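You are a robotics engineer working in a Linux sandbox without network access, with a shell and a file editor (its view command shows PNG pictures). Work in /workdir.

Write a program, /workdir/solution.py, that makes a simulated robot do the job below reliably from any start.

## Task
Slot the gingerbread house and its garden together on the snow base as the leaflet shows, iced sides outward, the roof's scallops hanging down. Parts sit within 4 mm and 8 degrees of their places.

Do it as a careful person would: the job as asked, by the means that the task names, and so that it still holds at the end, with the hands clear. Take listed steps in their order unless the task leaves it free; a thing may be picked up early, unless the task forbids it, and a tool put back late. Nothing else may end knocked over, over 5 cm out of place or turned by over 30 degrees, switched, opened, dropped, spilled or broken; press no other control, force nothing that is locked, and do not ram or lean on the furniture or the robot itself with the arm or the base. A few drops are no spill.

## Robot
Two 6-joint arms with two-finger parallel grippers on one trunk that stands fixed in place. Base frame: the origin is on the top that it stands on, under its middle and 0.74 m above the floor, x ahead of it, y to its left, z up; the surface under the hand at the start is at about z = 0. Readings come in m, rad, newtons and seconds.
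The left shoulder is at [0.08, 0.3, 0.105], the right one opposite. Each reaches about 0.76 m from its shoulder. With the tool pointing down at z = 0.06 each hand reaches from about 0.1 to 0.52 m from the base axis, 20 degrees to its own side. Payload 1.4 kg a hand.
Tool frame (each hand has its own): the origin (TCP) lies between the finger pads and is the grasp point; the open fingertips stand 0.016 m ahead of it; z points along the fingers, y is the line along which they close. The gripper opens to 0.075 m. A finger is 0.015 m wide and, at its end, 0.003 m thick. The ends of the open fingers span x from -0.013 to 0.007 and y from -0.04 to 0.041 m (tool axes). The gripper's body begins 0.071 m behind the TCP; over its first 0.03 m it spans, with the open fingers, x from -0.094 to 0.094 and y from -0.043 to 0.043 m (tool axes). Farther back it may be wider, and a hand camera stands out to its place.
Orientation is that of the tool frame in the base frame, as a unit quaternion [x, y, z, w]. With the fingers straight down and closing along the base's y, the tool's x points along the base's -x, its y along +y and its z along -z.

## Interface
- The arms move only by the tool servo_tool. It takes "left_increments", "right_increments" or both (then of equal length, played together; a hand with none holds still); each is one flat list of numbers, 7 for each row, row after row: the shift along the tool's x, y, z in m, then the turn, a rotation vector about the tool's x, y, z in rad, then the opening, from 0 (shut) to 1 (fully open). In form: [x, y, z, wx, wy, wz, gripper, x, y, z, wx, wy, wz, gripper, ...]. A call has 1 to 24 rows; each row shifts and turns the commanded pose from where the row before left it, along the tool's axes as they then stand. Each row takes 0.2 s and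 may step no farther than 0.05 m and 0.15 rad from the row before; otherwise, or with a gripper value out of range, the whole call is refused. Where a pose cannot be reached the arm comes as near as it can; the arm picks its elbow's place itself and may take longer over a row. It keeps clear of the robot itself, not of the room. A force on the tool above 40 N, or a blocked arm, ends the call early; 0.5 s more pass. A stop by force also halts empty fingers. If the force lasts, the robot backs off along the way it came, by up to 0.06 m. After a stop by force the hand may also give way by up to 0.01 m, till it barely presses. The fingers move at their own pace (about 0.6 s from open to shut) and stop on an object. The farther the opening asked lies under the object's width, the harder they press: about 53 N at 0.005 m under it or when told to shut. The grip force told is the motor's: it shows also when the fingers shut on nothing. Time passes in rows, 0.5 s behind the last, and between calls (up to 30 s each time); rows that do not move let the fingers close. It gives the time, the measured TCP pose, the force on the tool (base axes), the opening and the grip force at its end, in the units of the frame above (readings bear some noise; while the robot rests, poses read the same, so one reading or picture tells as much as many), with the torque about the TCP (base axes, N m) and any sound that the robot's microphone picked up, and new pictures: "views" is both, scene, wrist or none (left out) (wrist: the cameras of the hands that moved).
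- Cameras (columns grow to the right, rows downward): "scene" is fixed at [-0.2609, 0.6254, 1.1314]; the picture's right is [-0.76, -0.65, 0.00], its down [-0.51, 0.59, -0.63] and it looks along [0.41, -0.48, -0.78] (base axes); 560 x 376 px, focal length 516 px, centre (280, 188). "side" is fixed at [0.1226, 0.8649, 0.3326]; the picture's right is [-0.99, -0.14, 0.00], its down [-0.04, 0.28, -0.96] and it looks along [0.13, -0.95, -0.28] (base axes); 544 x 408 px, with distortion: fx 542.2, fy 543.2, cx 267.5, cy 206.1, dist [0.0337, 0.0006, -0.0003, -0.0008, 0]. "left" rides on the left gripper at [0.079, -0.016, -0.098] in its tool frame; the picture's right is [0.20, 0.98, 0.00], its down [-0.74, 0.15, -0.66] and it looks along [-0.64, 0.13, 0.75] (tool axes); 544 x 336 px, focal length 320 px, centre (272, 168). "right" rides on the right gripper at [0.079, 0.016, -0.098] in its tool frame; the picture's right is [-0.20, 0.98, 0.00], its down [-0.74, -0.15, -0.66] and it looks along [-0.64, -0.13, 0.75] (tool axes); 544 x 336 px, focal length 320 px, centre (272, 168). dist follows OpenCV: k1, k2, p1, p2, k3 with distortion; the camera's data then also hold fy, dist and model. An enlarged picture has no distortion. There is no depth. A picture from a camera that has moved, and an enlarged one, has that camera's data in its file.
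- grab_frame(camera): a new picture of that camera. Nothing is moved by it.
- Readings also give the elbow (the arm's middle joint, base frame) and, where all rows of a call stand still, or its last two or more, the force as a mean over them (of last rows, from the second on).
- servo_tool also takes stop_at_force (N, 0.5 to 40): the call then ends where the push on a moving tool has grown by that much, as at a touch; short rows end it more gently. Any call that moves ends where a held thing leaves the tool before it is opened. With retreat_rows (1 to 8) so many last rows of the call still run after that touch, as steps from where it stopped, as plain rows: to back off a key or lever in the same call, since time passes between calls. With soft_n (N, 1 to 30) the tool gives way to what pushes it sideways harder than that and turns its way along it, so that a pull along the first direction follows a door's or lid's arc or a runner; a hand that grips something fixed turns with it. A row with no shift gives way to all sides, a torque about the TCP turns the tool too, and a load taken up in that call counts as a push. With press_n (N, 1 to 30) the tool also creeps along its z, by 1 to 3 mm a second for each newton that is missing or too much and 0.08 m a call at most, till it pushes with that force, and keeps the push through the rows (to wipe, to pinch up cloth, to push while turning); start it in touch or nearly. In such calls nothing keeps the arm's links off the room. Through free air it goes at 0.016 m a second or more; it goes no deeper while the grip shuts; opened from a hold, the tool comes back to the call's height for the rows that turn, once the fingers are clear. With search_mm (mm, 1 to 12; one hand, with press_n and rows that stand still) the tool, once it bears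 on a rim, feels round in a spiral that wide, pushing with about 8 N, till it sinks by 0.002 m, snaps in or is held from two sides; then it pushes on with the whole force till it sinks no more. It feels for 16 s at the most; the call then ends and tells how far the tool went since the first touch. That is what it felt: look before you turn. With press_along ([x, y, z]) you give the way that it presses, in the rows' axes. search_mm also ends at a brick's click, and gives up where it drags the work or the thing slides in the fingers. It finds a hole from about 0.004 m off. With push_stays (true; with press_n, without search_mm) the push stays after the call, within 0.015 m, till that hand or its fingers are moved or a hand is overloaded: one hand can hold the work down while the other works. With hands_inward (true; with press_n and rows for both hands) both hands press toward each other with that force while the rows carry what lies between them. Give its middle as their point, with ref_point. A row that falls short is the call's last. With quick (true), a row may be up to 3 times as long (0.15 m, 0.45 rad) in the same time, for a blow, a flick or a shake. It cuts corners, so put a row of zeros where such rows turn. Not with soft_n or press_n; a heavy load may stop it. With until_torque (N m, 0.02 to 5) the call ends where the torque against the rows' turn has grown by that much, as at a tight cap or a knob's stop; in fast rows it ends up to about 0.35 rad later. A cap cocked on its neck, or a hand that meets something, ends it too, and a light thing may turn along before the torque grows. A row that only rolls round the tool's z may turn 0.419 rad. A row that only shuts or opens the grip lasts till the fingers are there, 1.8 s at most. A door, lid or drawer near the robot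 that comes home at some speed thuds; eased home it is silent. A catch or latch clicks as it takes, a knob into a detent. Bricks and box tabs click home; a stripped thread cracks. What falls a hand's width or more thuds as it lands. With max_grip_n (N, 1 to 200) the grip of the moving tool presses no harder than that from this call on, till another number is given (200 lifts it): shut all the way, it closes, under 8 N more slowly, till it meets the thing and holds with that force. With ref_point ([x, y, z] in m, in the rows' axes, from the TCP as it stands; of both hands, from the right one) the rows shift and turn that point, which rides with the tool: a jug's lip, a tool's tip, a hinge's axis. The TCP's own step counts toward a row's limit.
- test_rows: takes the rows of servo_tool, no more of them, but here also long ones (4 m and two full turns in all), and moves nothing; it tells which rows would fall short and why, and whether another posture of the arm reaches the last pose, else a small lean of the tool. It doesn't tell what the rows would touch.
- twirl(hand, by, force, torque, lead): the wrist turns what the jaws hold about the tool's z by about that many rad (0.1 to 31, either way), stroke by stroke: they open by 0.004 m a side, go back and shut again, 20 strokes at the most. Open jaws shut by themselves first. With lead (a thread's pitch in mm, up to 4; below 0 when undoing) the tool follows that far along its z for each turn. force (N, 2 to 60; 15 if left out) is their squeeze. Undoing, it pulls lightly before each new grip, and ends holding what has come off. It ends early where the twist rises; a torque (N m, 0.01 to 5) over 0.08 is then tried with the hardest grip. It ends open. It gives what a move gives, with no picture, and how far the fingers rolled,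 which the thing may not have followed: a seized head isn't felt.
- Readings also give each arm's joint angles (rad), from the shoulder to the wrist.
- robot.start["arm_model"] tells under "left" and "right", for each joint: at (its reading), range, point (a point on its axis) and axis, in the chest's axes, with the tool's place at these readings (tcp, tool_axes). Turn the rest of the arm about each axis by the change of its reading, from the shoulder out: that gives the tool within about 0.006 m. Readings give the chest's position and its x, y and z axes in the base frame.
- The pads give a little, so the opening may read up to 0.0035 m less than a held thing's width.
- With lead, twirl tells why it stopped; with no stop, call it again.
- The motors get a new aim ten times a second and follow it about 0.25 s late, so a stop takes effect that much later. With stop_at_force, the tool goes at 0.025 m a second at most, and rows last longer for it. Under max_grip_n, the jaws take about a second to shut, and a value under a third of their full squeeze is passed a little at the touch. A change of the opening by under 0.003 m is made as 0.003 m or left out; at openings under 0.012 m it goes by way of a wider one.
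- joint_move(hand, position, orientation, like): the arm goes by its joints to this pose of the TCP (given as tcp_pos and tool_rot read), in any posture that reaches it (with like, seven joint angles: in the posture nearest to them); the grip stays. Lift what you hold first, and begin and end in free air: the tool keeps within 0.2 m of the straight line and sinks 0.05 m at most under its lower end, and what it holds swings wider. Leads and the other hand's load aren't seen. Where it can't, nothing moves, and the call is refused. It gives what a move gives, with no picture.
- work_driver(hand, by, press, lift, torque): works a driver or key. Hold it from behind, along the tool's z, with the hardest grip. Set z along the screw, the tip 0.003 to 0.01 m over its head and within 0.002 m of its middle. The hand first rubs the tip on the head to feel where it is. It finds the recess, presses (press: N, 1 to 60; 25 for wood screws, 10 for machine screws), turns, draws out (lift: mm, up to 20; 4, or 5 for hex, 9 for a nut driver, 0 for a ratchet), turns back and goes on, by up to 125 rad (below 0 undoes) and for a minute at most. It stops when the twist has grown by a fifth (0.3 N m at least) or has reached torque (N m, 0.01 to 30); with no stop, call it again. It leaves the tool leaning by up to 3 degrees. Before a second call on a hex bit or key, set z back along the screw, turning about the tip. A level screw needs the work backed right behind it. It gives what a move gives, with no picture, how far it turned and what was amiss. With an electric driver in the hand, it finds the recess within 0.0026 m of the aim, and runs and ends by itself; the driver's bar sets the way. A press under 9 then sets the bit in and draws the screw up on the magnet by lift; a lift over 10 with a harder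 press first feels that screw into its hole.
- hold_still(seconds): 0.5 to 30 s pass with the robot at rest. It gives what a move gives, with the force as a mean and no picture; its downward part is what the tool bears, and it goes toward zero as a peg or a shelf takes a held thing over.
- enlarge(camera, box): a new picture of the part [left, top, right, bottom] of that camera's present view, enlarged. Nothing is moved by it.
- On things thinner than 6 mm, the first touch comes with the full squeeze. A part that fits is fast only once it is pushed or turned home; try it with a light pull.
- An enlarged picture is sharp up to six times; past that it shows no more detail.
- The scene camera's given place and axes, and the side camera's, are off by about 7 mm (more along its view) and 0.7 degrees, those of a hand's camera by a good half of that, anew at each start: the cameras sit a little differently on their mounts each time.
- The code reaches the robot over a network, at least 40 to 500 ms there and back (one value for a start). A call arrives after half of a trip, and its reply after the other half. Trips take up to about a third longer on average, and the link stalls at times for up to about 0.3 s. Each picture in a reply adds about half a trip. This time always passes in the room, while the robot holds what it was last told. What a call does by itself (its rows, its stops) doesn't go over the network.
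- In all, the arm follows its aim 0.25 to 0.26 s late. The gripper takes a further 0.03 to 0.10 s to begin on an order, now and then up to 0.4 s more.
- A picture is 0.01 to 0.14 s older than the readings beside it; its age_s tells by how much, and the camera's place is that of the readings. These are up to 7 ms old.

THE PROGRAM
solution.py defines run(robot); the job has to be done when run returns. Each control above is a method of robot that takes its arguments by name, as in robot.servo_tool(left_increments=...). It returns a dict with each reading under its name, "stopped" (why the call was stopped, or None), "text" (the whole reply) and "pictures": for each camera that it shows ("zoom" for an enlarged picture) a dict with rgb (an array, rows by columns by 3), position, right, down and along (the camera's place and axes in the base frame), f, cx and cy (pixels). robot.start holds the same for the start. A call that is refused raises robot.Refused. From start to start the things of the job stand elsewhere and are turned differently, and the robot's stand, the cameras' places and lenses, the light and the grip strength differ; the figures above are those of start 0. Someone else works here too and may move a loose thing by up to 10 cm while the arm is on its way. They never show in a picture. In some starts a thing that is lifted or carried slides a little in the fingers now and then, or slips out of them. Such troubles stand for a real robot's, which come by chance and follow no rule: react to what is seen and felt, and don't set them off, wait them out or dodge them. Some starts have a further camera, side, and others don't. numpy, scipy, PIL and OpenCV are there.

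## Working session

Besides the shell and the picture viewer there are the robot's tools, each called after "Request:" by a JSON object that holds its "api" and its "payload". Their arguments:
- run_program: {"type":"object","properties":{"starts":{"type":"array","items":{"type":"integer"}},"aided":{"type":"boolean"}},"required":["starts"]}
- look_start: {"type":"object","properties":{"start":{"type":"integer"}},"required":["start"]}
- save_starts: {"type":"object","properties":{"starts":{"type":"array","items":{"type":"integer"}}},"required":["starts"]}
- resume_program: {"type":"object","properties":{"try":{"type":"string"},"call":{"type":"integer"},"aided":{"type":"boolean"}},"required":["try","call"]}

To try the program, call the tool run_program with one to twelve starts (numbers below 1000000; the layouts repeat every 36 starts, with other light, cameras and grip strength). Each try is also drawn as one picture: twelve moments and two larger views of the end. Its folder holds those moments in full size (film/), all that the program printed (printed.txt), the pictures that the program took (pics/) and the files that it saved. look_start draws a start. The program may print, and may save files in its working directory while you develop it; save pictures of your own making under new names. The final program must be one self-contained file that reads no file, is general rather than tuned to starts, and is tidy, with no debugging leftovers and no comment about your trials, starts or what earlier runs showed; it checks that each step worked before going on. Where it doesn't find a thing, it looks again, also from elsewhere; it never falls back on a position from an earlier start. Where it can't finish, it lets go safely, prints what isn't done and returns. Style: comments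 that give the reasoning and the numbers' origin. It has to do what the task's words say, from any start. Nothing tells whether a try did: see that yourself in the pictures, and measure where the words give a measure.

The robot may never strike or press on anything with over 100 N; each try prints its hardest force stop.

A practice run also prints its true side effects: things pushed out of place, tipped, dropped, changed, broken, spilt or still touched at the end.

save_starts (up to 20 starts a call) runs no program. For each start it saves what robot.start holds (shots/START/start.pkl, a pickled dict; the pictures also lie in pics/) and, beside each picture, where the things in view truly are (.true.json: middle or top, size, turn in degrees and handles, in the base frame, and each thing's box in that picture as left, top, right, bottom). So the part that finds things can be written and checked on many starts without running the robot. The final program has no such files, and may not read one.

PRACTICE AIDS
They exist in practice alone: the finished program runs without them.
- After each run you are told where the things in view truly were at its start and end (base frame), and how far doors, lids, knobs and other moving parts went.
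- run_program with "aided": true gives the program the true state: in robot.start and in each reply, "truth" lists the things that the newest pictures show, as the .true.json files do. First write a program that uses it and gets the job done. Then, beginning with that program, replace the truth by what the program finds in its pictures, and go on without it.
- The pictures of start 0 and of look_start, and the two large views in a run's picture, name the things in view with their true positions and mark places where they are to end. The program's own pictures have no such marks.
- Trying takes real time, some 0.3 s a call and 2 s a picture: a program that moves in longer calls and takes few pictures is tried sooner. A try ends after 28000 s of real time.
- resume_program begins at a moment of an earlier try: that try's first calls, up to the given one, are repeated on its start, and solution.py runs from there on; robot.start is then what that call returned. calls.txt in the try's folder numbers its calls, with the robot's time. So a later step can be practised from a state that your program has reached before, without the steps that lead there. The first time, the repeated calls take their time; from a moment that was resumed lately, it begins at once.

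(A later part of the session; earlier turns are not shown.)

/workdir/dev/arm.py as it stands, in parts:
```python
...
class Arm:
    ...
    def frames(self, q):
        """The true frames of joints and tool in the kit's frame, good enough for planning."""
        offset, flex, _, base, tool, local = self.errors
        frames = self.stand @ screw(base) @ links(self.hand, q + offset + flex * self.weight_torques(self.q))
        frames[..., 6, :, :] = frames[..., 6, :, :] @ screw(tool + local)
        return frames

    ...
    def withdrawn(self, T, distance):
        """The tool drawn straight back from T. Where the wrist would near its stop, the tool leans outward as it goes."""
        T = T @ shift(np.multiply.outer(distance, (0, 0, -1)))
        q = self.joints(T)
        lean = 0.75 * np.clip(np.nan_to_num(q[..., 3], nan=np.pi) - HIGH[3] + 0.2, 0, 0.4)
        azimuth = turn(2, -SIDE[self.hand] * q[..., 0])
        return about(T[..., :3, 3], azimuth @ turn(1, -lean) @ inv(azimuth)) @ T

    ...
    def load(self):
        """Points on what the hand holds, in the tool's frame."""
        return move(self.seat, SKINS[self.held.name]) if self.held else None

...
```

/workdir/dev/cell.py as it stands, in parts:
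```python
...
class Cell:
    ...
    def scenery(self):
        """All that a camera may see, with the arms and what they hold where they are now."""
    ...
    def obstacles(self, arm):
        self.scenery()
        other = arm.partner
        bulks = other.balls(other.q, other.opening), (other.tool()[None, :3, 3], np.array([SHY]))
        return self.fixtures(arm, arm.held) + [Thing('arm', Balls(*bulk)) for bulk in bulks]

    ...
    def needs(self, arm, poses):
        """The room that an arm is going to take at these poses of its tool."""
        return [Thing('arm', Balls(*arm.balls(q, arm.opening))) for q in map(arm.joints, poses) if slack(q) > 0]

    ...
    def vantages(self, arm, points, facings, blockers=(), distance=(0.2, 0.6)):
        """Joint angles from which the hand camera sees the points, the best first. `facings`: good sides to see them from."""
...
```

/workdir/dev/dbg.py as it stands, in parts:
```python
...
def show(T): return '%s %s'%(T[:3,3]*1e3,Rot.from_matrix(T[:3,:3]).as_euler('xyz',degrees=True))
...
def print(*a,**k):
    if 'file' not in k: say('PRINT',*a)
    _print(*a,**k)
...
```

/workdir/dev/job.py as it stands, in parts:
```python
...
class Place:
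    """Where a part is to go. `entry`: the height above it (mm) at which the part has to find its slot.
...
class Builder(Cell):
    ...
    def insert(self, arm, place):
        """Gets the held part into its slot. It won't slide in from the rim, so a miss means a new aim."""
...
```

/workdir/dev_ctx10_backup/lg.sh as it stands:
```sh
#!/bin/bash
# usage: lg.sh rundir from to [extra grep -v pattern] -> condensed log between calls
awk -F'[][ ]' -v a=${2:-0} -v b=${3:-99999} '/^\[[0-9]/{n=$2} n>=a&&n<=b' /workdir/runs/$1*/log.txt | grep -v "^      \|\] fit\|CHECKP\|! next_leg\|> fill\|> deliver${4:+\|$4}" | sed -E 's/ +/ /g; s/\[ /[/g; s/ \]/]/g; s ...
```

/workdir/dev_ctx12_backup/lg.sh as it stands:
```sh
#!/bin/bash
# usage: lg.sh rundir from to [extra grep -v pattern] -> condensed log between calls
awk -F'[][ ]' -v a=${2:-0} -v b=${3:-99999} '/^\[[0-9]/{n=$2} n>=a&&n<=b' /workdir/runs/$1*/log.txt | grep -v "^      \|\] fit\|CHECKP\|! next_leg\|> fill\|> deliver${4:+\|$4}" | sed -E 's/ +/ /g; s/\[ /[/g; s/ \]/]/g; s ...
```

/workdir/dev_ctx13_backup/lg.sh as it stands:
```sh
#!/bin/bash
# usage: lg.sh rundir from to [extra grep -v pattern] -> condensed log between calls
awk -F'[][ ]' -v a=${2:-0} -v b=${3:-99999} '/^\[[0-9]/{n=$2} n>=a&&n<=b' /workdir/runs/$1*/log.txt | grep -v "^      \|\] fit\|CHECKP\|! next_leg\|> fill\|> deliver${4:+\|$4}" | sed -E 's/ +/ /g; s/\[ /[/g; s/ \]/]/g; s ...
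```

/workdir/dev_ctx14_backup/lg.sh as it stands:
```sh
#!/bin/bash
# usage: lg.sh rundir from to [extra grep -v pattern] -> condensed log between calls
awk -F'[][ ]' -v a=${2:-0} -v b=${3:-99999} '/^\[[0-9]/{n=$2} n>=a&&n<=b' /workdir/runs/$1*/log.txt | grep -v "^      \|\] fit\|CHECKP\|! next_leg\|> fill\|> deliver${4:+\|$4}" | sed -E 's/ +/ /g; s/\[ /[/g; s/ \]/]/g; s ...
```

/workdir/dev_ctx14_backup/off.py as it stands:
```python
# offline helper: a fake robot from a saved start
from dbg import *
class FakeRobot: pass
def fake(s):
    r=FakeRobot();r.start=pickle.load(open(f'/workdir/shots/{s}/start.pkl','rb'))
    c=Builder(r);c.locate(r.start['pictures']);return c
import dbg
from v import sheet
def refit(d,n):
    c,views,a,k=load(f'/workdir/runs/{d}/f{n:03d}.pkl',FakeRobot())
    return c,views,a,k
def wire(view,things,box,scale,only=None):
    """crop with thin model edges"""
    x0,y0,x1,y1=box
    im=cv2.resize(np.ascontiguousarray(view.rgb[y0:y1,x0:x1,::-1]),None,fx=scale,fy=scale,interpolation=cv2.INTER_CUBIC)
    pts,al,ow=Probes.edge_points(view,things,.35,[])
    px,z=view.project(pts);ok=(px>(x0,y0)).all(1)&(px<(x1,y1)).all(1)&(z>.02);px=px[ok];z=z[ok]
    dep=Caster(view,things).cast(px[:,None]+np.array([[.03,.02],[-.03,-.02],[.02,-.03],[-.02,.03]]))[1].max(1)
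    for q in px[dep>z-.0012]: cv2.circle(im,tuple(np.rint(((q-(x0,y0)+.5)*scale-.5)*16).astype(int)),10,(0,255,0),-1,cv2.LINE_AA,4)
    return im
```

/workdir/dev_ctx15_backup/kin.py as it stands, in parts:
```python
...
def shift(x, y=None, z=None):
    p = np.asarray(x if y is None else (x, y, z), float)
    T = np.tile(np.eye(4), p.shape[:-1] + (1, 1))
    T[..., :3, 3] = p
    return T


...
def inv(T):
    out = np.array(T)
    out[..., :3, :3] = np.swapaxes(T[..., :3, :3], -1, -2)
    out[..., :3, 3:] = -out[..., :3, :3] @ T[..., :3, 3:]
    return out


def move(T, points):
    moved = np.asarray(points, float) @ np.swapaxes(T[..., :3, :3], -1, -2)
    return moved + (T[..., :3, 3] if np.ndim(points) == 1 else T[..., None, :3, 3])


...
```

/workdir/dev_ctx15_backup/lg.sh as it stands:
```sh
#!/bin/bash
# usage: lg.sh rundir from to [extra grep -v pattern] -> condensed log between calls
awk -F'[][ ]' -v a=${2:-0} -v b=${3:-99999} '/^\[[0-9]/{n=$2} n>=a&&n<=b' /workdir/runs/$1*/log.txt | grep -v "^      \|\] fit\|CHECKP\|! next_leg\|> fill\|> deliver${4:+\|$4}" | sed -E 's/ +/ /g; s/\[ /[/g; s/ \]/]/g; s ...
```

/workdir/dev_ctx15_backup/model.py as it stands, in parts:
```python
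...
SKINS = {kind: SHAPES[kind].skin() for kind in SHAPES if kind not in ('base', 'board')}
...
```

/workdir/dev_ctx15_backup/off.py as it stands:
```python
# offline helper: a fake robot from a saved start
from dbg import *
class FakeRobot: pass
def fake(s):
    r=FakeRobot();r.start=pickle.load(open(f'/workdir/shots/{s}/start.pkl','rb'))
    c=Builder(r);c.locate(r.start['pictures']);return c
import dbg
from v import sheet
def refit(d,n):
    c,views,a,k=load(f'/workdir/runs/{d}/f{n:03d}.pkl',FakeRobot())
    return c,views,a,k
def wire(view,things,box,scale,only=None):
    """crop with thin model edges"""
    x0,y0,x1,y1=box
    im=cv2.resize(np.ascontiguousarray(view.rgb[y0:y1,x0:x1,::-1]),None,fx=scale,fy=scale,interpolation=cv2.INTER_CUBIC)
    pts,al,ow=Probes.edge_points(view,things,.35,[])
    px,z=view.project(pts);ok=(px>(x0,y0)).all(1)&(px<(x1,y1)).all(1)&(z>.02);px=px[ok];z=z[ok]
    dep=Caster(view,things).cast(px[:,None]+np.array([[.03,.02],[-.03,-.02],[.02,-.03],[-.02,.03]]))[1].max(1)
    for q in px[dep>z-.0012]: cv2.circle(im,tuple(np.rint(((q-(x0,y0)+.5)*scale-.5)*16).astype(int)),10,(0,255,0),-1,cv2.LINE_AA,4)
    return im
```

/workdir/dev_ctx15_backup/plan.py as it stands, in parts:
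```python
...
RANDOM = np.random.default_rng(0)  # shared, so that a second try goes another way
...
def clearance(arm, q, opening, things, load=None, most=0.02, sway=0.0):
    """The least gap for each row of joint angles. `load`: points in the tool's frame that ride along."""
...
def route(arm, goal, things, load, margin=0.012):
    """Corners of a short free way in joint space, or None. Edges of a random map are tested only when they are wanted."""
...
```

View /tmp/a.png

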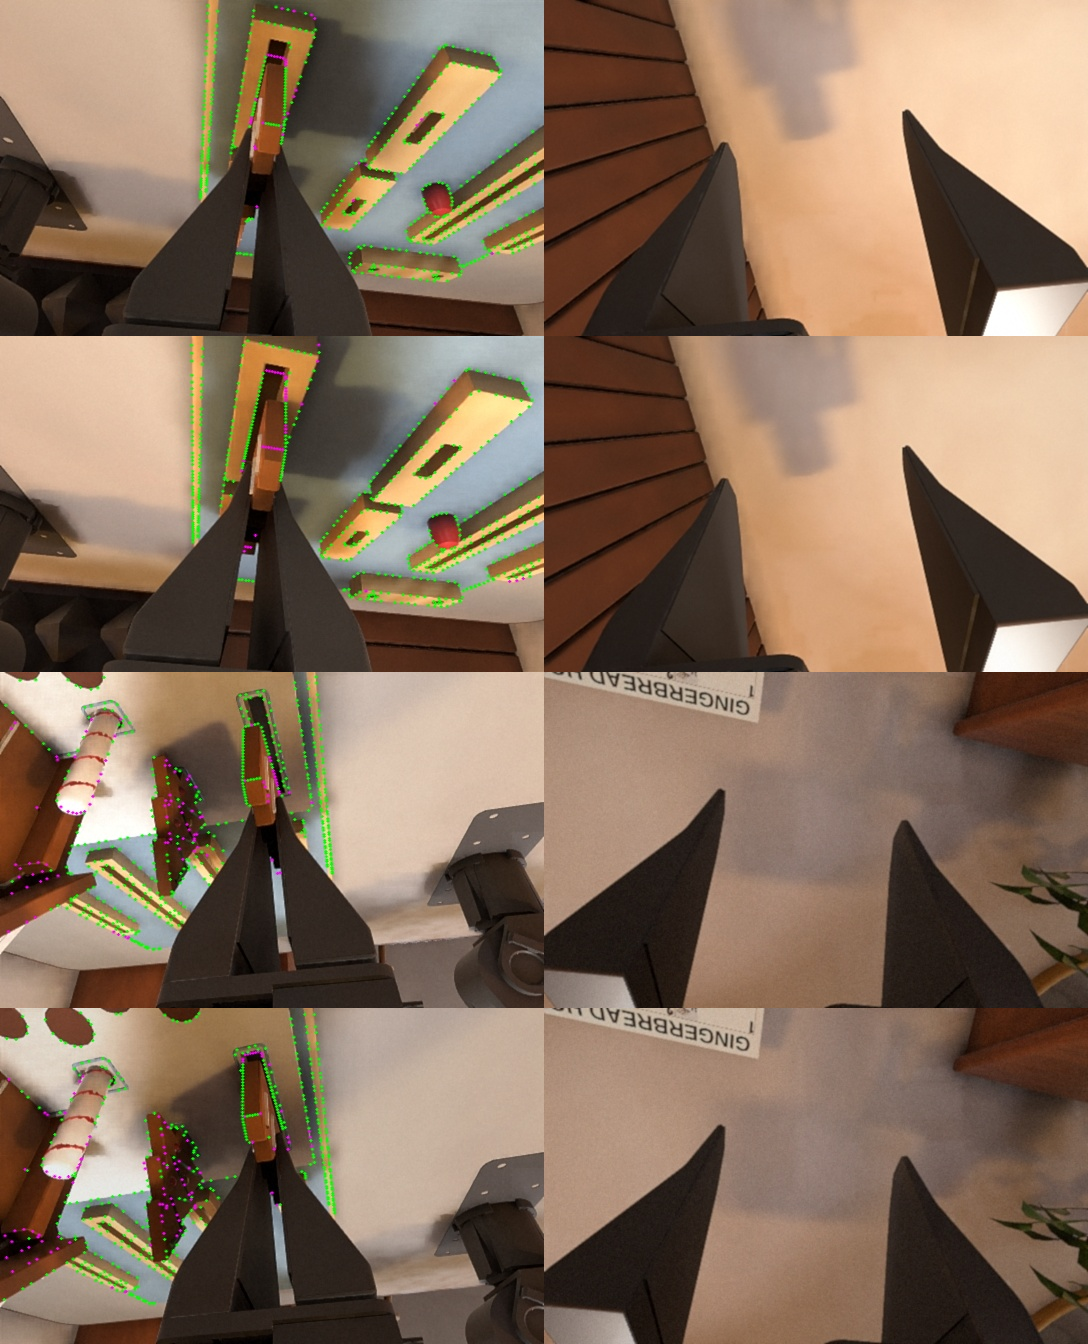

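```bash
cat > /tmp/k8.py <<'E'
import sys,warnings;sys.path.insert(0,'/workdir/dev');warnings.simplefilter('ignore')
from off import *
import cell
for d,n,pn in [('067_start44',147,'left fence'),('067_start40',169,None),('066_start42',38,None),('064_start3',128,None)]:
    c,views,a,k=refit(d,n);arm=c.arms[views[0].mount.name];w=arm.partner;c.scenery()
    place=[p for p in c.places if p.name==pn][0] if pn else Place('origin',arm.held.name,shift(0,0,-.024)@arm.held.T,10)
    goal,skin=place.goal(),SKINS[place.kind];tool=goal@inv(arm.seat)
    blockers=c.needs(arm,[tool,arm.withdrawn(tool,.04)])
    sight = goal[:3, 3] - (tool @ arm.eye)[:3, 3]
    aside = np.array([sight[1], -sight[0], 0]) / np.hypot(*sight[:2])
    points = [move(shift(0, 0, height) @ goal, skin[skin[:, 2] < top]) for height, top in ((place.entry + 0.004, 0.001), (place.rise, 0.03))]
    points = np.vstack([group[::len(group) // 10 + 1] for group in points])
    print(d,n,'worker',arm.hand,arm.held.name,show(goal),'watcher q',w.q,'gap now',clearance(w,w.q[None],w.opening,c.obstacles(w),most=.05)*1e3)
    for chance in (0,.4,.6):
        facings = np.array([aside, -aside]) + (0, 0, 0.6) + RANDOM.uniform(-1, 1, (2, 3)) * chance + (0, 0, chance)
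        q=c.vantages(w,points,facings,blockers)
        print(' chance',chance,'n',len(q),[(None if (r:=route(w,x,c.obstacles(w),None,.02)) is None else len(r)) for x in q[:4]],[ (w.frames(x)[6]@w.eye)[:3,3]*1e3 for x in q[:3]])
E
cd /workdir/dev; OMP_NUM_THREADS=1 timeout 500 python3 /tmp/k8.py
```

```text
067_start44 147 worker right fence [238.  85.  17.] [0. 0. 0.] watcher q [ 0.  -0.5  1.4  1.1  1.6  0. ] gap now [50.]
 chance 0 n 8 [5, 5, 5, None] [array([-15. , 130.2, 214.2]), array([ 10. , 222.2, 269.4]), array([-21.9,  94.9, 250.2])]
 chance 0.4 n 6 [None, None, 4, 4] [array([-13.1, 119.5, 223.2]), array([-28.2, 103.7, 162.8]), array([-53.4, 132.4, 220. ])]
 chance 0.6 n 5 [5, None, None, 5] [array([-11.4,  88.7, 240. ]), array([-13.5, 147.7, 202.4]), array([-22. , 119.3, 139.1])]
067_start40 169 worker left fence [ 238.8 -153.4   10.2] [0.3 0.  0. ] watcher q [-0.  -0.5  1.4  1.1  1.6 -0. ] gap now [50.]
 chance 0 n 0 [] []
 chance 0.4 n 0 [] []
 chance 0.6 n 0 [] []
066_start42 38 worker right window [242.  252.3  15.4] [ 0.3 -0.6 -0.4] watcher q [-0.3 -0.4  1.4  1.1  1.6 -0. ] gap now [50.]
 chance 0 n 0 [] []
 chance 0.4 n 0 [] []
 chance 0.6 n 0 [] []
064_start3 128 worker right stick [301.6  48.9  14.5] [-0.4  0.3  0.2] watcher q [ 0.  -0.4  1.5  1.1  1.6  0. ] gap now [50.]
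 chance 0 n 3 [3, 3, 3] [array([413.9, 269. , 222.8]), array([419.3, 262.8, 244. ]), array([373.8, 205.5, 326.9])]
 chance 0.4 n 0 [] []
 chance 0.6 n 1 [3] [array([385.7, 228.4, 250.7])]
```

```bash
cd /workdir/dev; cat /tmp/cl.py; python3 /tmp/cl.py 067_start40 1048 1058 left; ./lg.sh 067_start40 577 700; ./lg.sh 067_start40 1265 1475
```

```text
import pickle,sys,numpy as np
L=pickle.load(open(f'/workdir/runs/{sys.argv[1]}/calls.pkl','rb'));a,b=int(sys.argv[2]),int(sys.argv[3]);h=sys.argv[4]
for n,name,k,r in L:
    if a<=n<=b:
        rows=k.get(h+'_increments')
        g=np.reshape(rows,(-1,7))[:,6]*75 if rows else ''
        print(n,name,[x for x in k if 'incr' in x or x=='camera'] , len(g) if rows else '', np.round(g[[0,-1]],2) if rows else '', r.get('t'),r.get(h+'_tcp_pos'),r.get(h+'_opening'),r.get(h+'_finger_force'),r.get(h+'_wrist_force'),r.get('stopped'))
1048 servo_tool ['left_increments'] 9 [21. 21.] 1683.1 [0.2377, -0.1626, 0.0485] 0.0209 0.1 [-0.5, -0.6, 1.8] None
1049 grab_frame ['camera']   None None None None None None
1050 servo_tool ['left_increments'] 1 [21. 21.] 1684.4 [0.2373, -0.1644, 0.05] 0.0209 0.1 [-0.2, -1.2, -2.2] None
1051 servo_tool ['left_increments'] 1 [21. 21.] 1685.2 [0.238, -0.1654, 0.0557] 0.0209 0.1 [2.3, -4.8, 0.8] None
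1052 servo_tool ['left_increments'] 1 [21. 21.] 1686.0 [0.2386, -0.1609, 0.0478] 0.0209 0.1 [-1.0, 0.6, 0.9] None
1053 servo_tool ['left_increments'] 1 [21. 21.] 1686.8 [0.239, -0.1621, 0.0476] 0.0209 0.1 [-0.9, 0.1, -2.1] None
1054 servo_tool ['left_increments'] 1 [21. 21.] 1687.6 [0.24, -0.1654, 0.0536] 0.0209 0.0 [2.3, -5.4, 0.3] None
1055 servo_tool ['left_increments'] 1 [21. 21.] 1688.3 [0.2387, -0.1639, 0.0515] 0.0209 0.1 [-1.0, 4.6, -0.3] None
1056 servo_tool ['left_increments'] 2 [6.3  7.15] 1689.5 [0.2384, -0.1619, 0.0474] 0.0068 5.6 [-0.9, 1.0, 1.9] None
1057 servo_tool ['left_increments'] 6 [7.15 7.15] 1691.3 [0.2366, -0.1609, 0.0647] 0.0068 5.7 [-1.8, 5.8, -2.0] None
1058 servo_tool ['left_increments'] 3 [7.15 7.15] 1692.5 [0.2395, -0.1596, 0.0705] 0.0068 6.0 [0.4, -1.6, -1.4] None
577 > inspect (3) left tcp [373.2 23.9 172.2] [179. 29.6 180.] open 49.6 F0.0 
577 ===== back gumdrop
577 > next_leg (0) back gumdrop right [290.9 -290.2 9.1] [0. 0.1 8.] -> back gumdrop [426. 25. 141.3] [0. 0. 0.] grasp [-0. -9.2 21.2] [180. -45. 90.]
587 settle (0) [1.1 0.3 0.2 -5.4 0.7 -1.8] (0.002, 3)
587 > approach (10) right tcp [294.3 -315.7 45.1] [179.7 -44.5 98.4] open 31.4 F0.2 
588 SLIDEMISS 4.8 right None [0. -6.8 8.4]
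595 settle (6) [-0.2 1. 4.4 0.6 0. -8.7] (0.0012,)
597 > pinch (2) right tcp [295.7 -302.9 32.7] [178.6 -45. 98.1] open 15.9 F0.1 0.10
600 > pinch (2) right tcp [294.6 -303. 34.] [179.2 -45.1 97.6] open 15.9 F0.1 0.10
603 > pinch (2) right tcp [294.6 -303. 34.] [179.2 -45.1 97.6] open 15.0 F0.1 0.10
606 > pinch (2) right tcp [294.6 -303. 34.] [179.2 -45.1 97.6] open 15.0 F0.0 0.00
609 > pinch (2) right tcp [294.6 -303. 34.] [179.2 -45.1 97.6] open 15.0 F0.0 0.00
612 > pinch (2) right tcp [294.6 -302.9 34.] [179.2 -45.1 97.6] open 14.0 F0.1 0.10
613 ! take Lost ['gumdrop'] 
615 PRINT back gumdrop: the gumdrop is not where it should be
623 > spot (0) gumdrop 0.64 [293.2 -288. 9.] [0. 0. 17.2]
629 > spot (0) gumdrop 0.73 [293.4 -287.4 9.] [0. 0. -3.7]
629 polish 99 gumdrop 0.88 x1 [292.8 -288. 9.] [0.1 0. -3.7]
629 > find (14) gumdrop [292.8 -288. 9.] [0.1 0. -3.7] True
629 > next_leg (14) back gumdrop right [292.8 -288. 9.] [0.1 0. -3.7] -> back gumdrop [426. 25. 141.3] [0. 0. 0.] grasp [2.4 -8.9 21.2] [180. -45. 105
634 settle (0) [0.2 0.7 -0.2 -9.8 -0.4 -0.7] (0.002, 3)
634 > approach (5) right tcp [297. -312.1 45.4] [178.5 -43.8 102.7] open 31.0 F0.0 
635 SLIDEMISS 7.1 right None [0.9 -6.5 9.6]
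635 ! take Stopped ['the hand is held up'] 
637 PRINT back gumdrop: the hand is held up
637 > next_leg (0) back gumdrop left [292.8 -287.6 9.] [0.1 0.1 -3.7] -> rest [420. 390. 9.] [0. 0. 0.] grasp [-6.5 6.5 21.2] [-180. 45. 135.] w17
647 > likeness (0) gumdrop [292.8 -287.6 9.] [0.1 0.1 -3.7] -0.01
647 ! approach Lost ['gumdrop'] 
647 PRINT back gumdrop: the gumdrop is not where it should be
659 > spot (0) gumdrop 0.65 [292.8 -287.6 9.] [0.1 0.1 -3.7]
666 > spot (0) gumdrop 0.77 [292.8 -287.6 9.] [0.1 0.1 -3.7]
666 polish 106 gumdrop 0.77 x1 [292.8 -287.6 9.] [0.1 0.1 -3.7]
666 > find (19) gumdrop [292.8 -287.6 9.] [0.1 0.1 -3.7] True
666 > next_leg (19) back gumdrop left [292.8 -287.6 9.] [0.1 0.1 -3.7] -> rest [420. 390. 9.] [0. 0. 45.] grasp [-6.5 6.5 21.2] [-180. 45. 135.] w17
674 > likeness (0) gumdrop [292.8 -287.6 9.] [0.1 0.1 -3.7] -0.01
674 ! approach Lost ['gumdrop'] 
674 PRINT back gumdrop: the gumdrop is not where it should be
685 > spot (0) gumdrop 0.69 [292.8 -287.6 9.] [0.1 0.1 -3.7]
691 > spot (0) gumdrop 0.82 [292.8 -287.6 9.] [0.1 0.1 -3.7]
691 polish 112 gumdrop 0.84 x1 [292.6 -287.4 9.1] [0.1 0.1 -3.7]
691 > find (17) gumdrop [292.6 -287.4 9.1] [0.1 0.1 -3.7] True
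691 > next_leg (17) back gumdrop left [292.6 -287.4 9.1] [0.1 0.1 -3.7] -> rest [420. 390. 9.] [0. 0. 45.] grasp [-6.5 6.5 21.2] [-180. 45. 135.] w17
699 > likeness (0) gumdrop [292.6 -287.4 9.1] [0.1 0.1 -3.7] -0.02
699 ! approach Lost ['gumdrop'] 
699 PRINT back gumdrop: the gumdrop is not where it should be
699 ===== front gumdrop
1265 polish 201 wall 0.46 x2 [394.2 70.3 17.1] [0.1 -0.1 -89.5]
1265 polish 202 wall 0.56 x1 [395.2 -19.7 17.2] [-0.2 -0.2 90.5]
1265 polish 203 window 0.61 x1 [446.2 25.3 27.4] [-0.1 -0. -179.6]
1265 polish 204 door 0.72 x1 [341.8 25.2 27.] [-0.4 0.1 0.1]
1265 polish 205 roof 0.90 x1 [393.8 89.8 82.9] [0.1 45. -89.8]
1265 polish 206 roof 0.90 x1 [394.6 -38.9 82.8] [0.1 45. 90.2]
1265 polish 207 ridge 0.77 x1 [393.6 26. 133.2] [-0.2 0. -0.]
1265 polish 208 gumdrop 0.86 x1 [362.6 26.6 141.6] [0. 0.1 -0.1]
1265 polish 209 chimney 0.76 x1 [393.5 25.5 140.7] [-0.4 0.6 0.6]
1265 polish 210 stick 0.58 x1 [302.3 50. 16.2] [0.6 -0.1 0.2]
1265 polish 211 stick 0.25 x2 [302. 0.5 17.9] [-0.4 0.3 0.]
1265 > likeness (0) stick [302. 0.5 17.9] [-0.4 0.3 0.] 0.17
1265 polish 212 tree 0.66 x1 [287.7 96.5 16.9] [0.2 0.2 0.4]
1265 polish 213 man 0.63 x1 [288. -48.2 16.5] [-0.3 -1.1 0.]
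1265 polish 214 fence 0.62 x1 [237.8 84.2 17.4] [0.3 0.4 0.]
1265 > review (20) 
1265 > straighten (0) ridge [393.6 26. 133.2] [-0.2 0. -0.] False
1265 ===== back gumdrop
1265 > next_leg (0) back gumdrop right [372.4 -219.1 9.] [-0. -0. -22.2] -> rest [245. -340. 9.] [0. 0. 45.] grasp [-2.9 -1.7 24.6] [180. 15. -150.] w
1270 settle (0) [-0.7 0.1 -0.9 0.1 -7.6 1.8] (0.002, 3)
1270 > approach (5) right tcp [362.3 -220.3 53.5] [-180. 14.6 -172.1] open 31.4 F0.1 
1274 settle (2) [-0.8 -0.5 0.3 0.7 -1. 1.] (0.0012,)
1276 > pinch (2) right tcp [367.4 -219.3 34.] [180. 15. -172.2] open 16.6 F1.0 1.00
1279 > pinch (2) right tcp [367.4 -219.3 34.] [180. 15. -172.2] open 16.3 F3.9 3.90
1279 > take (9) right tcp [367.4 -219.3 34.] [180. 15. -172.2] open 16.3 F3.9 
1280 > lift (1) right tcp [366.5 -220.7 46.8] [-179.9 14.8 -172.4] open 16.3 F4.5 
1289 > look (3) r tips [-1.6 -0.5 13.7 -1.6 -0.5 13.7] rot [-0.1 0.3 0.1] F4.5 f[-0.7 0.2 -0.3] 0.86
1289 > bring (9) r tips [-1.6 -0.5 13.7 -1.6 -0.5 13.7] rot [-0.1 0.3 0.1] F4.5 f[-0.7 0.2 -0.3] 
1291 settle (1) [-0.7 -0.4 -1.5 2. -0.3 -1.7] (0.002, 3)
1295 > look (3) r tips [-0.6 0.5 5.2 -0.6 0.5 5.2] rot [0. 0.2 0.] F4.0 f[0.6 0.7 0.] 0.46
1300 > look (3) r tips [2.9 -0.6 5.3 2.9 -0.6 5.3] rot [-0.3 -0.5 0.1] F3.8 f[0.2 -0.5 0.4] 0.49
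1301 > dip (1) r tips [-0.2 0.4 -0.6 -0.2 0.4 -0.6] rot [0.1 1.5 0.2] F4.0 f[-0.6 0.1 3.1] 
1304 > look (3) r tips [-0.3 0.5 -0.7 -0.3 0.5 -0.7] rot [0.1 1.6 0.2] F4.0 f[-0.6 0.1 3.1] 0.42
1304 > insert (15) r tips [-0.3 0.5 -0.7 -0.3 0.5 -0.7] rot [0.1 1.6 0.2] F4.0 f[-0.6 0.1 3.1] True
1306 > next_leg (0) back gumdrop right [245. -340. 9.] [0. 0. 45.] -> back gumdrop [426. 25. 141.3] [0. 0. 0.] grasp [-8.9 2.4 21.2] [-180. 45. 165.] 
1316 settle (3) [-0.8 1. 0.7 11. -35.8 22.9] (0.002, 3)
1316 > approach (10) right tcp [222.9 -353.9 46.] [-179.4 43. -148.2] open 31.4 F0.1 
1324 settle (6) [-0.7 -0.6 0.5 14.8 -16.5 19.4] (0.0012,)
1326 > pinch (2) right tcp [234. -340.3 26.2] [179.8 41.7 -146.2] open 17.0 F3.2 3.20
1326 > take (10) right tcp [234. -340.3 26.2] [179.8 41.7 -146.2] open 17.0 F3.2 
1327 SLIDEMISS 4.9 right gumdrop [-0.2 0.1 -2.8]
1327 > lift (1) right tcp [234.5 -335.6 41.] [178.6 40.8 -145.1] open 17.0 F3.6 
1336 > look (3) r tips [-1.3 -0.2 13. -1.3 -0.2 13.] rot [-0.5 2.7 2.3] F3.3 f[0.8 -0.6 -0.6] 0.76
1336 > bring (9) r tips [-1.3 -0.2 13. -1.3 -0.2 13.] rot [-0.5 2.7 2.3] F3.3 f[0.8 -0.6 -0.6] 
1338 settle (1) [-0.7 0.1 0.3 0.4 -2.7 -0.1] (0.002, 3)
1342 > look (3) r tips [-0.5 0.3 6.8 -0.5 0.3 6.8] rot [0.1 0. -0.] F3.6 f[-0.8 0. -0.4] 0.72
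1350 > look (3) r tips [4.2 1.1 8.6 4.2 1.1 8.6] rot [0.3 -1.2 -0.1] F3.2 f[0. 1.2 0.3] 0.78
1351 > dip (1) r tips [-0.9 0. -0.8 -0.9 0. -0.8] rot [-0.4 2.1 -0.1] F3.6 f[-1.4 0.4 2.4] 
1354 > look (3) r tips [-0.8 -0.1 -0.9 -0.8 -0.1 -0.9] rot [-0.5 2. -0.1] F3.6 f[-1.4 0.4 2.4] 0.66
1354 > insert (18) r tips [-0.8 -0.1 -0.9 -0.8 -0.1 -0.9] rot [-0.5 2. -0.1] F3.6 f[-1.4 0.4 2.4] True
1356 > next_leg (0) back gumdrop right [245. -340. 9.] [0. 0. 45.] -> back gumdrop [426. 25. 141.3] [0. 0. 0.] grasp [0. 9.2 21.2] [180. 45. 90.] w17
1363 settle (0) [-0.3 -0.9 -0. 5.1 -9.7 -0.1] (0.002, 3)
1363 > approach (7) right tcp [226.7 -321.3 45.8] [179.8 44.4 135.1] open 31.0 F0.1 
1367 settle (2) [-0.4 0.5 -0.1 0.2 0.1 -0.4] (0.0012,)
1369 > pinch (2) right tcp [236.5 -333.3 29.7] [-179.8 45. 135.2] open 16.7 F3.7 3.70
1369 > take (6) right tcp [236.5 -333.3 29.7] [-179.8 45. 135.2] open 16.7 F3.7 
1370 > lift (1) right tcp [235.8 -333.5 42.3] [-179.7 44.9 135.3] open 16.7 F4.9 
1378 > look (3) r tips [0.2 -0.6 14.1 0.2 -0.6 14.1] rot [0.4 0.4 -0.3] F3.8 f[-0.1 -1.1 -0.2] 0.79
1378 > bring (8) r tips [0.2 -0.6 14.1 0.2 -0.6 14.1] rot [0.4 0.4 -0.3] F3.8 f[-0.1 -1.1 -0.2] 
1379 settle (0) [-1.6 -0.1 0.5 -0.1 -8.3 1.2] (0.002, 3)
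1383 > look (3) r tips [-0.2 0.8 6.1 -0.2 0.8 6.1] rot [0.1 0.1 0.1] F4.0 f[0.6 0.1 -0.7] 0.85
1388 > look (3) r tips [4.3 0.6 8.7 4.3 0.6 8.7] rot [0.1 -1.1 -0.1] F4.6 f[-0.1 0.3 0.5] 0.85
1389 > dip (1) r tips [-1. 0. -0.8 -1. 0. -0.8] rot [-0.2 2.3 -0.] F3.9 f[-3.6 -0.7 3.2] 
1392 > look (3) r tips [-0.4 -0.4 -0.9 -0.4 -0.4 -0.9] rot [-0.4 1.9 -0.1] F3.9 f[-3.6 -0.7 3.2] 0.84
1392 > insert (14) r tips [-0.4 -0.4 -0.9 -0.4 -0.4 -0.9] rot [-0.4 1.9 -0.1] F3.9 f[-3.6 -0.7 3.2] True
1395 PRINT back gumdrop: out of reach
1395 > next_leg (0) back gumdrop right [244.6 -340.4 8.1] [1. 1.6 45.] -> back gumdrop [426. 25. 141.3] [0. 0. 0.] grasp [-2.4 8.9 21.2] [180. 45. 105
1405 settle (3) [3. 0.9 2.1 -5.9 4.6 -2.] (0.002, 3)
1405 > approach (10) right tcp [225.6 -329.5 49.2] [-177.9 43.8 151.1] open 30.7 F0.1 
1406 SLIDEMISS 6.6 right None [-0.9 1.5 1.8]
1413 settle (6) [3.1 -1. 2. 6.6 7. -1.2] (0.0012,)
1415 > pinch (2) right tcp [241.8 -338.1 35.7] [-179.2 44.7 150.6] open 16.3 F3.3 3.30
1415 > take (10) right tcp [241.8 -338.1 35.7] [-179.2 44.7 150.6] open 16.3 F3.3 
1416 SLIDEMISS 6.2 right gumdrop [0.5 -0.3 -2.5]
1416 > lift (1) right tcp [244. -338.2 55.7] [179.8 45.7 149.9] open 16.3 F3.1 
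1425 > look (3) r tips [2.9 -5.4 27.7 2.9 -5.4 27.7] rot [-0.6 -0.9 -1.] F3.7 f[-0.9 -0.7 -0.6] 0.13
1430 > look (3) r tips [2.9 -5.3 27.9 2.9 -5.3 27.9] rot [-0.6 -0.9 -1.] F3.4 f[-0.3 -0.9 -0.5] 0.33
1435 > look (3) r tips [2.9 -5.1 27.9 2.9 -5.1 27.9] rot [-0.6 -0.9 -1.] F3.3 f[0.4 -0.3 -0.6] 0.16
1435 > bring (19) r tips [2.9 -5.1 27.9 2.9 -5.1 27.9] rot [-0.6 -0.9 -1.] F3.3 f[0.4 -0.3 -0.6] 
1436 settle (0) [-1.5 -0. 0.8 -3.7 -8.6 -0.1] (0.002, 3)
1440 > look (3) r tips [1. -1.4 12. 1. -1.4 12.] rot [-0.4 -0.2 -0.4] F3.1 f[2. 1.1 1.2] 0.26
1448 > look (3) r tips [-0.7 -0.6 12.2 -0.7 -0.6 12.2] rot [-0.2 0.2 -0.2] F3.3 f[-0.1 0.7 0.7] 0.20
1449 > dip (1) r tips [0. -0.3 2.5 0. -0.3 2.5] rot [-0.8 1.2 -0.1] F3.0 f[-2.8 -1.1 0.8] 
1452 > look (3) r tips [0.5 -0. 4.5 0.5 -0. 4.5] rot [-0.6 1.2 -0.2] F3.0 f[-2.8 -1.1 0.8] 0.49
1456 > look (3) r tips [-0.5 2.6 3.9 -0.5 2.6 3.9] rot [0.4 -0.1 0.6] F3.6 f[6.7 2.9 2.7] 0.31
1456 > insert (21) r tips [-0.5 2.6 3.9 -0.5 2.6 3.9] rot [0.4 -0.1 0.6] F3.6 f[6.7 2.9 2.7] True
1471 polish 245 gumdrop 0.57 x1 [424.9 26. 140.9] [0. -1.8 -0.]
1471 > confirm (10) back gumdrop [424.9 26. 140.9] [0. -1.8 -0.] 
1471 > inspect (13) right tcp [288.9 -298.7 198.4] [178.3 34.4 176.9] open 74.9 F0.0 
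1471 ===== right fence
1471 > next_leg (0) right fence 
1471 PRINT right fence: no part was found that a hand can take there
```

```bash
cd /workdir/dev; grep "fit \(9[1-5]\|10[0-2]\|22[0-9]\|23[0-9]\|24[0-6]\) \|polish 24[0-9]\|polish 2[5-9][0-9] gumdrop" ../runs/067_start40/log.txt | sed -E 's/ +/ /g' | cut -c1-170 | head -50; python3 - <<'E'
import pickle,numpy as np
L=pickle.load(open('/workdir/runs/067_start40/calls.pkl','rb'))
for n,name,k,r in L:
    if n in (585,588,590,592,595,635,1313,1316,1324,1393,1394,1395,1402,1405,1406,1413) and 'right_joint angles' in r: print(n,name,r['right_joint angles'],r['right_tcp_pos'],r['right_wrist_force'],r['text'][:0], [l[:200] for l in r['text'].splitlines() if 'reach' in l or 'short' in l or 'itself' in l])
E
grep -n "LOW\|HIGH" kin.py | head -4
```

```text
[572 987] fit 91 1.0s x1 share 0.66 | left f320 0.70 d[-0. 0.1 0.5 -1.3 3.3 0.9] | right f775 0.92 d[ 0.1 -0.3 0. -0.7 -0.1 -0.6] | right f320 0.89 d[ 0.1 -0.3 0. -0.7 -0
[577 993] fit 92 1.1s x1 share 0.73 | left f320 0.82 d[ 0.4 0. 0.6 -0.9 0.6 1.9] | right f780 0.91 d[-0.1 -0.2 0.1 -0.7 0.2 -0.3] | right f320 0.91 d[-0.1 -0.2 0.1 -0.7 0
[587 1023] fit 93 0.4s x1 share 0.58 | right f320 0.73 d[-0.3 0.4 0. -1.2 -2.2 -1.2]
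[589 1025] fit 94 0.2s x1 share 0.60 | right f320 0.69 d[-1.3 -0.2 -0.9 -0.4 -0.4 2.3]
[619 1057] fit 95 0.1s x1 share 0.00 | right f320 0.80 d[-0.1 -0.6 -0.2 3.6 -0.7 -1.8]
[634 1092] fit 100 0.2s x1 share 0.63 | right f320 0.74 d[ 0. 0. 0.3 1.1 -0.5 -0.5]
[647 1127] fit 101 0.6s x2 share 0.00 | left f320 0.47 d[ 0.3 -0.2 0.5 1. 0.2 4.7]
[655 1139] fit 102 0.1s x1 share 0.00 | right f320 0.84 d[-0.2 -0.5 0.2 1.7 -0.3 -0.3]
[1304 2239] fit 220 0.7s x2 share 0.42 | right f320 0.85 d[ 0.3 -0.1 -0.3 1.5 0.5 1.2] | left f897 0.75 d[ 0.2 -0.1 -0.1 -0.1 0. -0. ] | left f320 0.88 d[ 0.2 -0.1 -0.1 -
[1313 2268] fit 221 0.1s x1 share 0.91 | right f320 0.76 d[-0.3 0.8 0.4 -0.8 1.8 -3. ]
[1318 2271] fit 222 0.1s x1 share 0.78 | right f320 0.72 d[ 0.1 -0. 0.1 0.9 0. 1.1]
[1336 2296] fit 223 0.4s x1 share 0.76 | right f320 0.77 d[ 0.1 -0.2 0.3 0.9 4. -0.2] | left f1026 0.76 d[-0.3 0.1 0.2 -0.7 -0.3 1.2] | left f320 0.77 d[-0.3 0.1 0.2 -0.7
[1342 2301] fit 224 0.2s x1 share 0.72 | right f320 0.74 d[ 0.1 -0.1 0.1 0.1 -1.3 1.4] | left f1032 0.78 d[-0.1 0. 0.2 0.1 -0.1 0.1] | left f320 0.76 d[-0.1 0. 0.2 0.1 -0
[1350 2310] fit 225 0.2s x1 share 0.78 | right f320 0.76 d[ 0.1 0.1 -0. -0.8 -0.3 0.7] | left f1026 0.78 d[-0.1 0.1 0.1 -0.2 -0.1 0.2] | left f320 0.77 d[-0.1 0.1 0.1 -0.
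[1354 2314] fit 226 0.4s x1 share 0.66 | right f320 0.65 d[-0.2 -0. -0.6 -2.7 -2.1 3.1] | left f1035 0.75 d[-0.1 0.1 0. 0.1 0.1 0.2] | left f320 0.79 d[-0.1 0.1 0. 0.1 0.
[1363 2345] fit 227 0.1s x1 share 0.89 | right f320 0.78 d[-0.3 -0.1 -0.3 -0.9 0.3 1.5]
[1365 2347] fit 228 0.1s x1 share 0.92 | right f320 0.59 d[-0.3 0.2 -0.5 -1.4 -1.5 0.9]
[1378 2369] fit 229 0.5s x1 share 0.79 | right f320 0.75 d[-1. 0.2 -0.7 -4.6 -5.8 3.8] | left f961 0.70 d[-0.3 0.1 -0. 2.3 0.2 -0.5] | left f320 0.81 d[-0.3 0.1 -0. 2.3 0
[1383 2373] fit 230 0.2s x1 share 0.85 | right f320 0.69 d[ 0.4 0.2 0.1 -1. 0.6 0. ] | left f963 0.68 d[-0.1 -0.1 0.1 0.2 0.3 -0.1] | left f320 0.82 d[-0.1 -0.1 0.1 0.2 0
[1388 2378] fit 231 0.2s x1 share 0.85 | right f320 0.68 d[-0.1 0.1 -0.2 -1.5 -1.5 0.2] | left f961 0.70 d[-0.1 -0. 0. 0. 0.1 0.2] | left f320 0.81 d[-0.1 -0. 0. 0. 0.1 0
[1392 2382] fit 232 0.4s x1 share 0.84 | right f320 0.69 d[-0.1 0.1 -0.3 -2.4 -4.1 1.1] | left f961 0.73 d[-0. -0. 0. 0.2 -0.1 0.2] | left f320 0.81 d[-0. -0. 0. 0.2 -0.1
[1402 2412] fit 233 0.1s x1 share 0.78 | right f320 0.82 d[-0.2 -0.1 -0.1 -0.3 0.1 1.2]
[1407 2416] fit 234 0.1s x1 share 0.84 | right f320 0.67 d[-0.1 0.4 -0.5 -1.6 -1.9 0.5]
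[1425 2445] fit 235 2.3s x4 share 0.13 | right f320 0.67 d[ 0.2 -0.1 -0.6 3.1 -1.1 -1.6] | left f803 0.71 d[ 0. 0.2 0.5 -2.2 0.9 -1.7] | left f320 0.88 d[ 0. 0.2 0.5 -2.2
[1430 2455] fit 236 2.2s x4 share 0.33 | right f320 0.65 d[0. 0. 0. 0.5 0.1 0.2] | left f953 0.83 d[ 0.4 -0.1 1. 0.1 -2.7 1.1] | left f320 0.77 d[ 0.4 -0.1 1. 0.1 -2.7 1.
[1435 2465] fit 237 2.4s x4 share 0.16 | right f320 0.69 d[ 0. 0.1 -0.1 0.6 -0.2 -0.3] | left f761 0.65 d[ 0.2 -0.3 0.4 -1.8 -0.9 -2.1] | left f320 0.81 d[ 0.2 -0.3 0.4 -
[1440 2472] fit 238 2.3s x4 share 0.26 | right f320 0.64 d[ 0.3 0.3 -0.1 0.1 0. -0.4] | left f775 0.65 d[ 0.1 -0.1 0.1 -0.6 -1.1 -0.3] | left f320 0.81 d[ 0.1 -0.1 0.1 -0
[1448 2485] fit 239 2.4s x4 share 0.20 | right f320 0.71 d[ 0.3 0.5 -0.1 -0. -0.1 -0.1] | left f769 0.67 d[ 0. 0. 0.1 -0.3 -0.7 -0.4] | left f320 0.81 d[ 0. 0. 0.1 -0.3 -
[1452 2492] fit 240 1.3s x2W share 0.49 | right f320 0.70 d[-0.1 0.6 -0. 2.3 -4. -1.1] | left f782 0.66 d[ 0.1 0.1 -0. -0.4 -1. -0.2] | left f320 0.81 d[ 0.1 0.1 -0. -0.4
[1456 2500] fit 241 2.4s x4 share 0.31 | right f320 0.65 d[ 0.5 -0.3 -0.1 -0.2 -4. 2.2] | left f780 0.67 d[-0.1 0.1 0. 0. -0.7 -0.5] | left f320 0.81 d[-0.1 0.1 0. 0. -0.
[1461 2511] fit 242 1.1s x2 share 0.33 | right f320 0.70 d[ 0.3 0.3 0.2 -0.6 0.1 0.1] | left f789 0.67 d[-0.2 0.1 -0.1 0. -0.5 -0.4] | left f320 0.78 d[-0.2 0.1 -0.1 0. -
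[1468 2521] fit 243 0.1s x1 share 0.00 | left f320 0.79 d[ 0.2 -0.3 0.3 -0.6 -1.5 -0.4]
[1471 2525] fit 244 0.1s x1 share 0.00 | left f320 0.84 d[-0.6 -0.1 0.5 0.1 -2.2 0.8]
[1471 2525] polish 245 gumdrop 0.57 x1 [424.9 26. 140.9] [ 0. -1.8 -0. ]
[1475 2541] fit 246 0.1s x1 share 0.00 | left f320 0.83 d[ 0.2 0.2 0.1 -2.3 0.9 0.9]
[1487 2560] polish 257 gumdrop 0.41 x2 [424.7 26. 140.9] [ 0. -1.9 -0. ]
[1487 2561] polish 258 gumdrop 0.80 x1 [362.7 26.5 141.7] [ 0. 0.2 -0.1]
[1505 2602] polish 276 gumdrop 0.38 x2 [424.9 26.1 140.9] [ 0. -1.9 -0. ]
[1505 2602] polish 277 gumdrop 0.82 x1 [362.6 26.4 141.8] [ 0. 0.1 -0.1]
[1523 2645] polish 295 gumdrop 0.55 x2 [423.8 27.6 140.6] [-0.1 -2.2 -0.1]
[1523 2645] polish 296 gumdrop 0.80 x1 [362.7 26.6 141.9] [ 0. 0.1 -0.1]
585 servo_tool [-0.541, 0.494, 0.0, 1.92, 1.346, 0.993, 0.677] [0.2991, -0.3105, 0.0527] [-2.6, 1.6, 0.7]  []
588 servo_tool [-0.508, 0.497, 0.0, 1.977, 1.283, 0.977, 0.712] [0.2954, -0.2976, 0.0412] [0.0, -6.8, 8.4]  []
590 servo_tool [-0.508, 0.497, 0.0, 1.977, 1.281, 0.976, 0.716] [0.2958, -0.2974, 0.0413] [-0.3, -7.8, 8.3]  []
592 servo_tool [-0.508, 0.496, 0.0, 1.981, 1.278, 0.974, 0.719] [0.2963, -0.2971, 0.0412] [-1.2, -7.4, 10.7]  []
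595 servo_tool [-0.508, 0.494, 0.0, 1.981, 1.276, 0.972, 0.717] [0.2964, -0.2969, 0.0411] [-1.1, -9.0, 13.1]  []
635 servo_tool [-0.485, 0.52, 0.0, 1.93, 1.316, 0.986, 0.686] [0.2999, -0.2964, 0.0437] [0.9, -6.5, 9.6]  []
1316 servo_tool [-0.721, -0.555, 0.0, 2.615, 0.873, 0.862, -1.216] [0.2293, -0.3463, 0.0419] [1.4, -1.3, 1.1]  []
1324 servo_tool [-0.635, -0.532, 0.0, 2.684, 0.7, 0.869, -1.101] [0.242, -0.338, 0.0252] [1.9, -1.7, 1.3]  []
1393 servo_tool [0.091, -0.796, 0.0, 2.817, 0.536, 1.993, 0.412] [0.2368, -0.3364, 0.0204] [0.8, 0.4, -1.2]  []
1394 servo_tool [0.161, -0.866, 0.0, 2.779, 0.675, 2.03, 0.473] [0.2249, -0.3298, 0.0323] [0.5, -1.3, -2.5]  ["right hand out of reach, approached as far as the arm can: row 6 (row 6: the arm would meet the robot's body; short by 0.004 m and 0.0 rad)"]
1405 servo_tool [0.152, -0.864, 0.0, 2.749, 0.696, 2.039, 0.468] [0.2269, -0.3321, 0.0408] [0.2, 0.3, 2.5]  []
1406 servo_tool [0.079, -0.798, 0.0, 2.798, 0.545, 2.002, 0.412] [0.2399, -0.3396, 0.027] [-0.9, 1.5, 1.8]  []
1413 servo_tool [0.056, -0.775, 0.0, 2.803, 0.508, 1.97, 0.379] [0.2433, -0.3396, 0.024] [1.0, 2.2, 1.2]  []
10:LOW = np.array([-2.583, -1.536, 0.035, -1.536, 0.035, -2.059])
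11:HIGH = np.array([3.019, 2.059, 3.054, 1.536, 3.107, 2.059])
115:    room = np.min([np.minimum(q - LOW, HIGH - q).min(-1), q[..., 2] - 0.55, 5 * (out - 0.04)], 0)
```

```bash
cd /workdir/dev; python3 - <<'E'
import cv2,numpy as np
R='/workdir/runs/067_start40/f%03d.jpg'
def L(n): return cv2.imread(R%n)
a=np.hstack([L(94)[:,:544],L(101)[:,:544]])
b=L(235)[:,:1088];c=L(241)[:,:1088];d=L(245)[:,:1088]
pad=lambda i:np.pad(i,((0,0),(0,1088-i.shape[1]),(0,0)))
cv2.imwrite('/tmp/a.png',np.vstack([pad(x) for x in (a,b,c,d)]))
E
```

```text
(no output)
```

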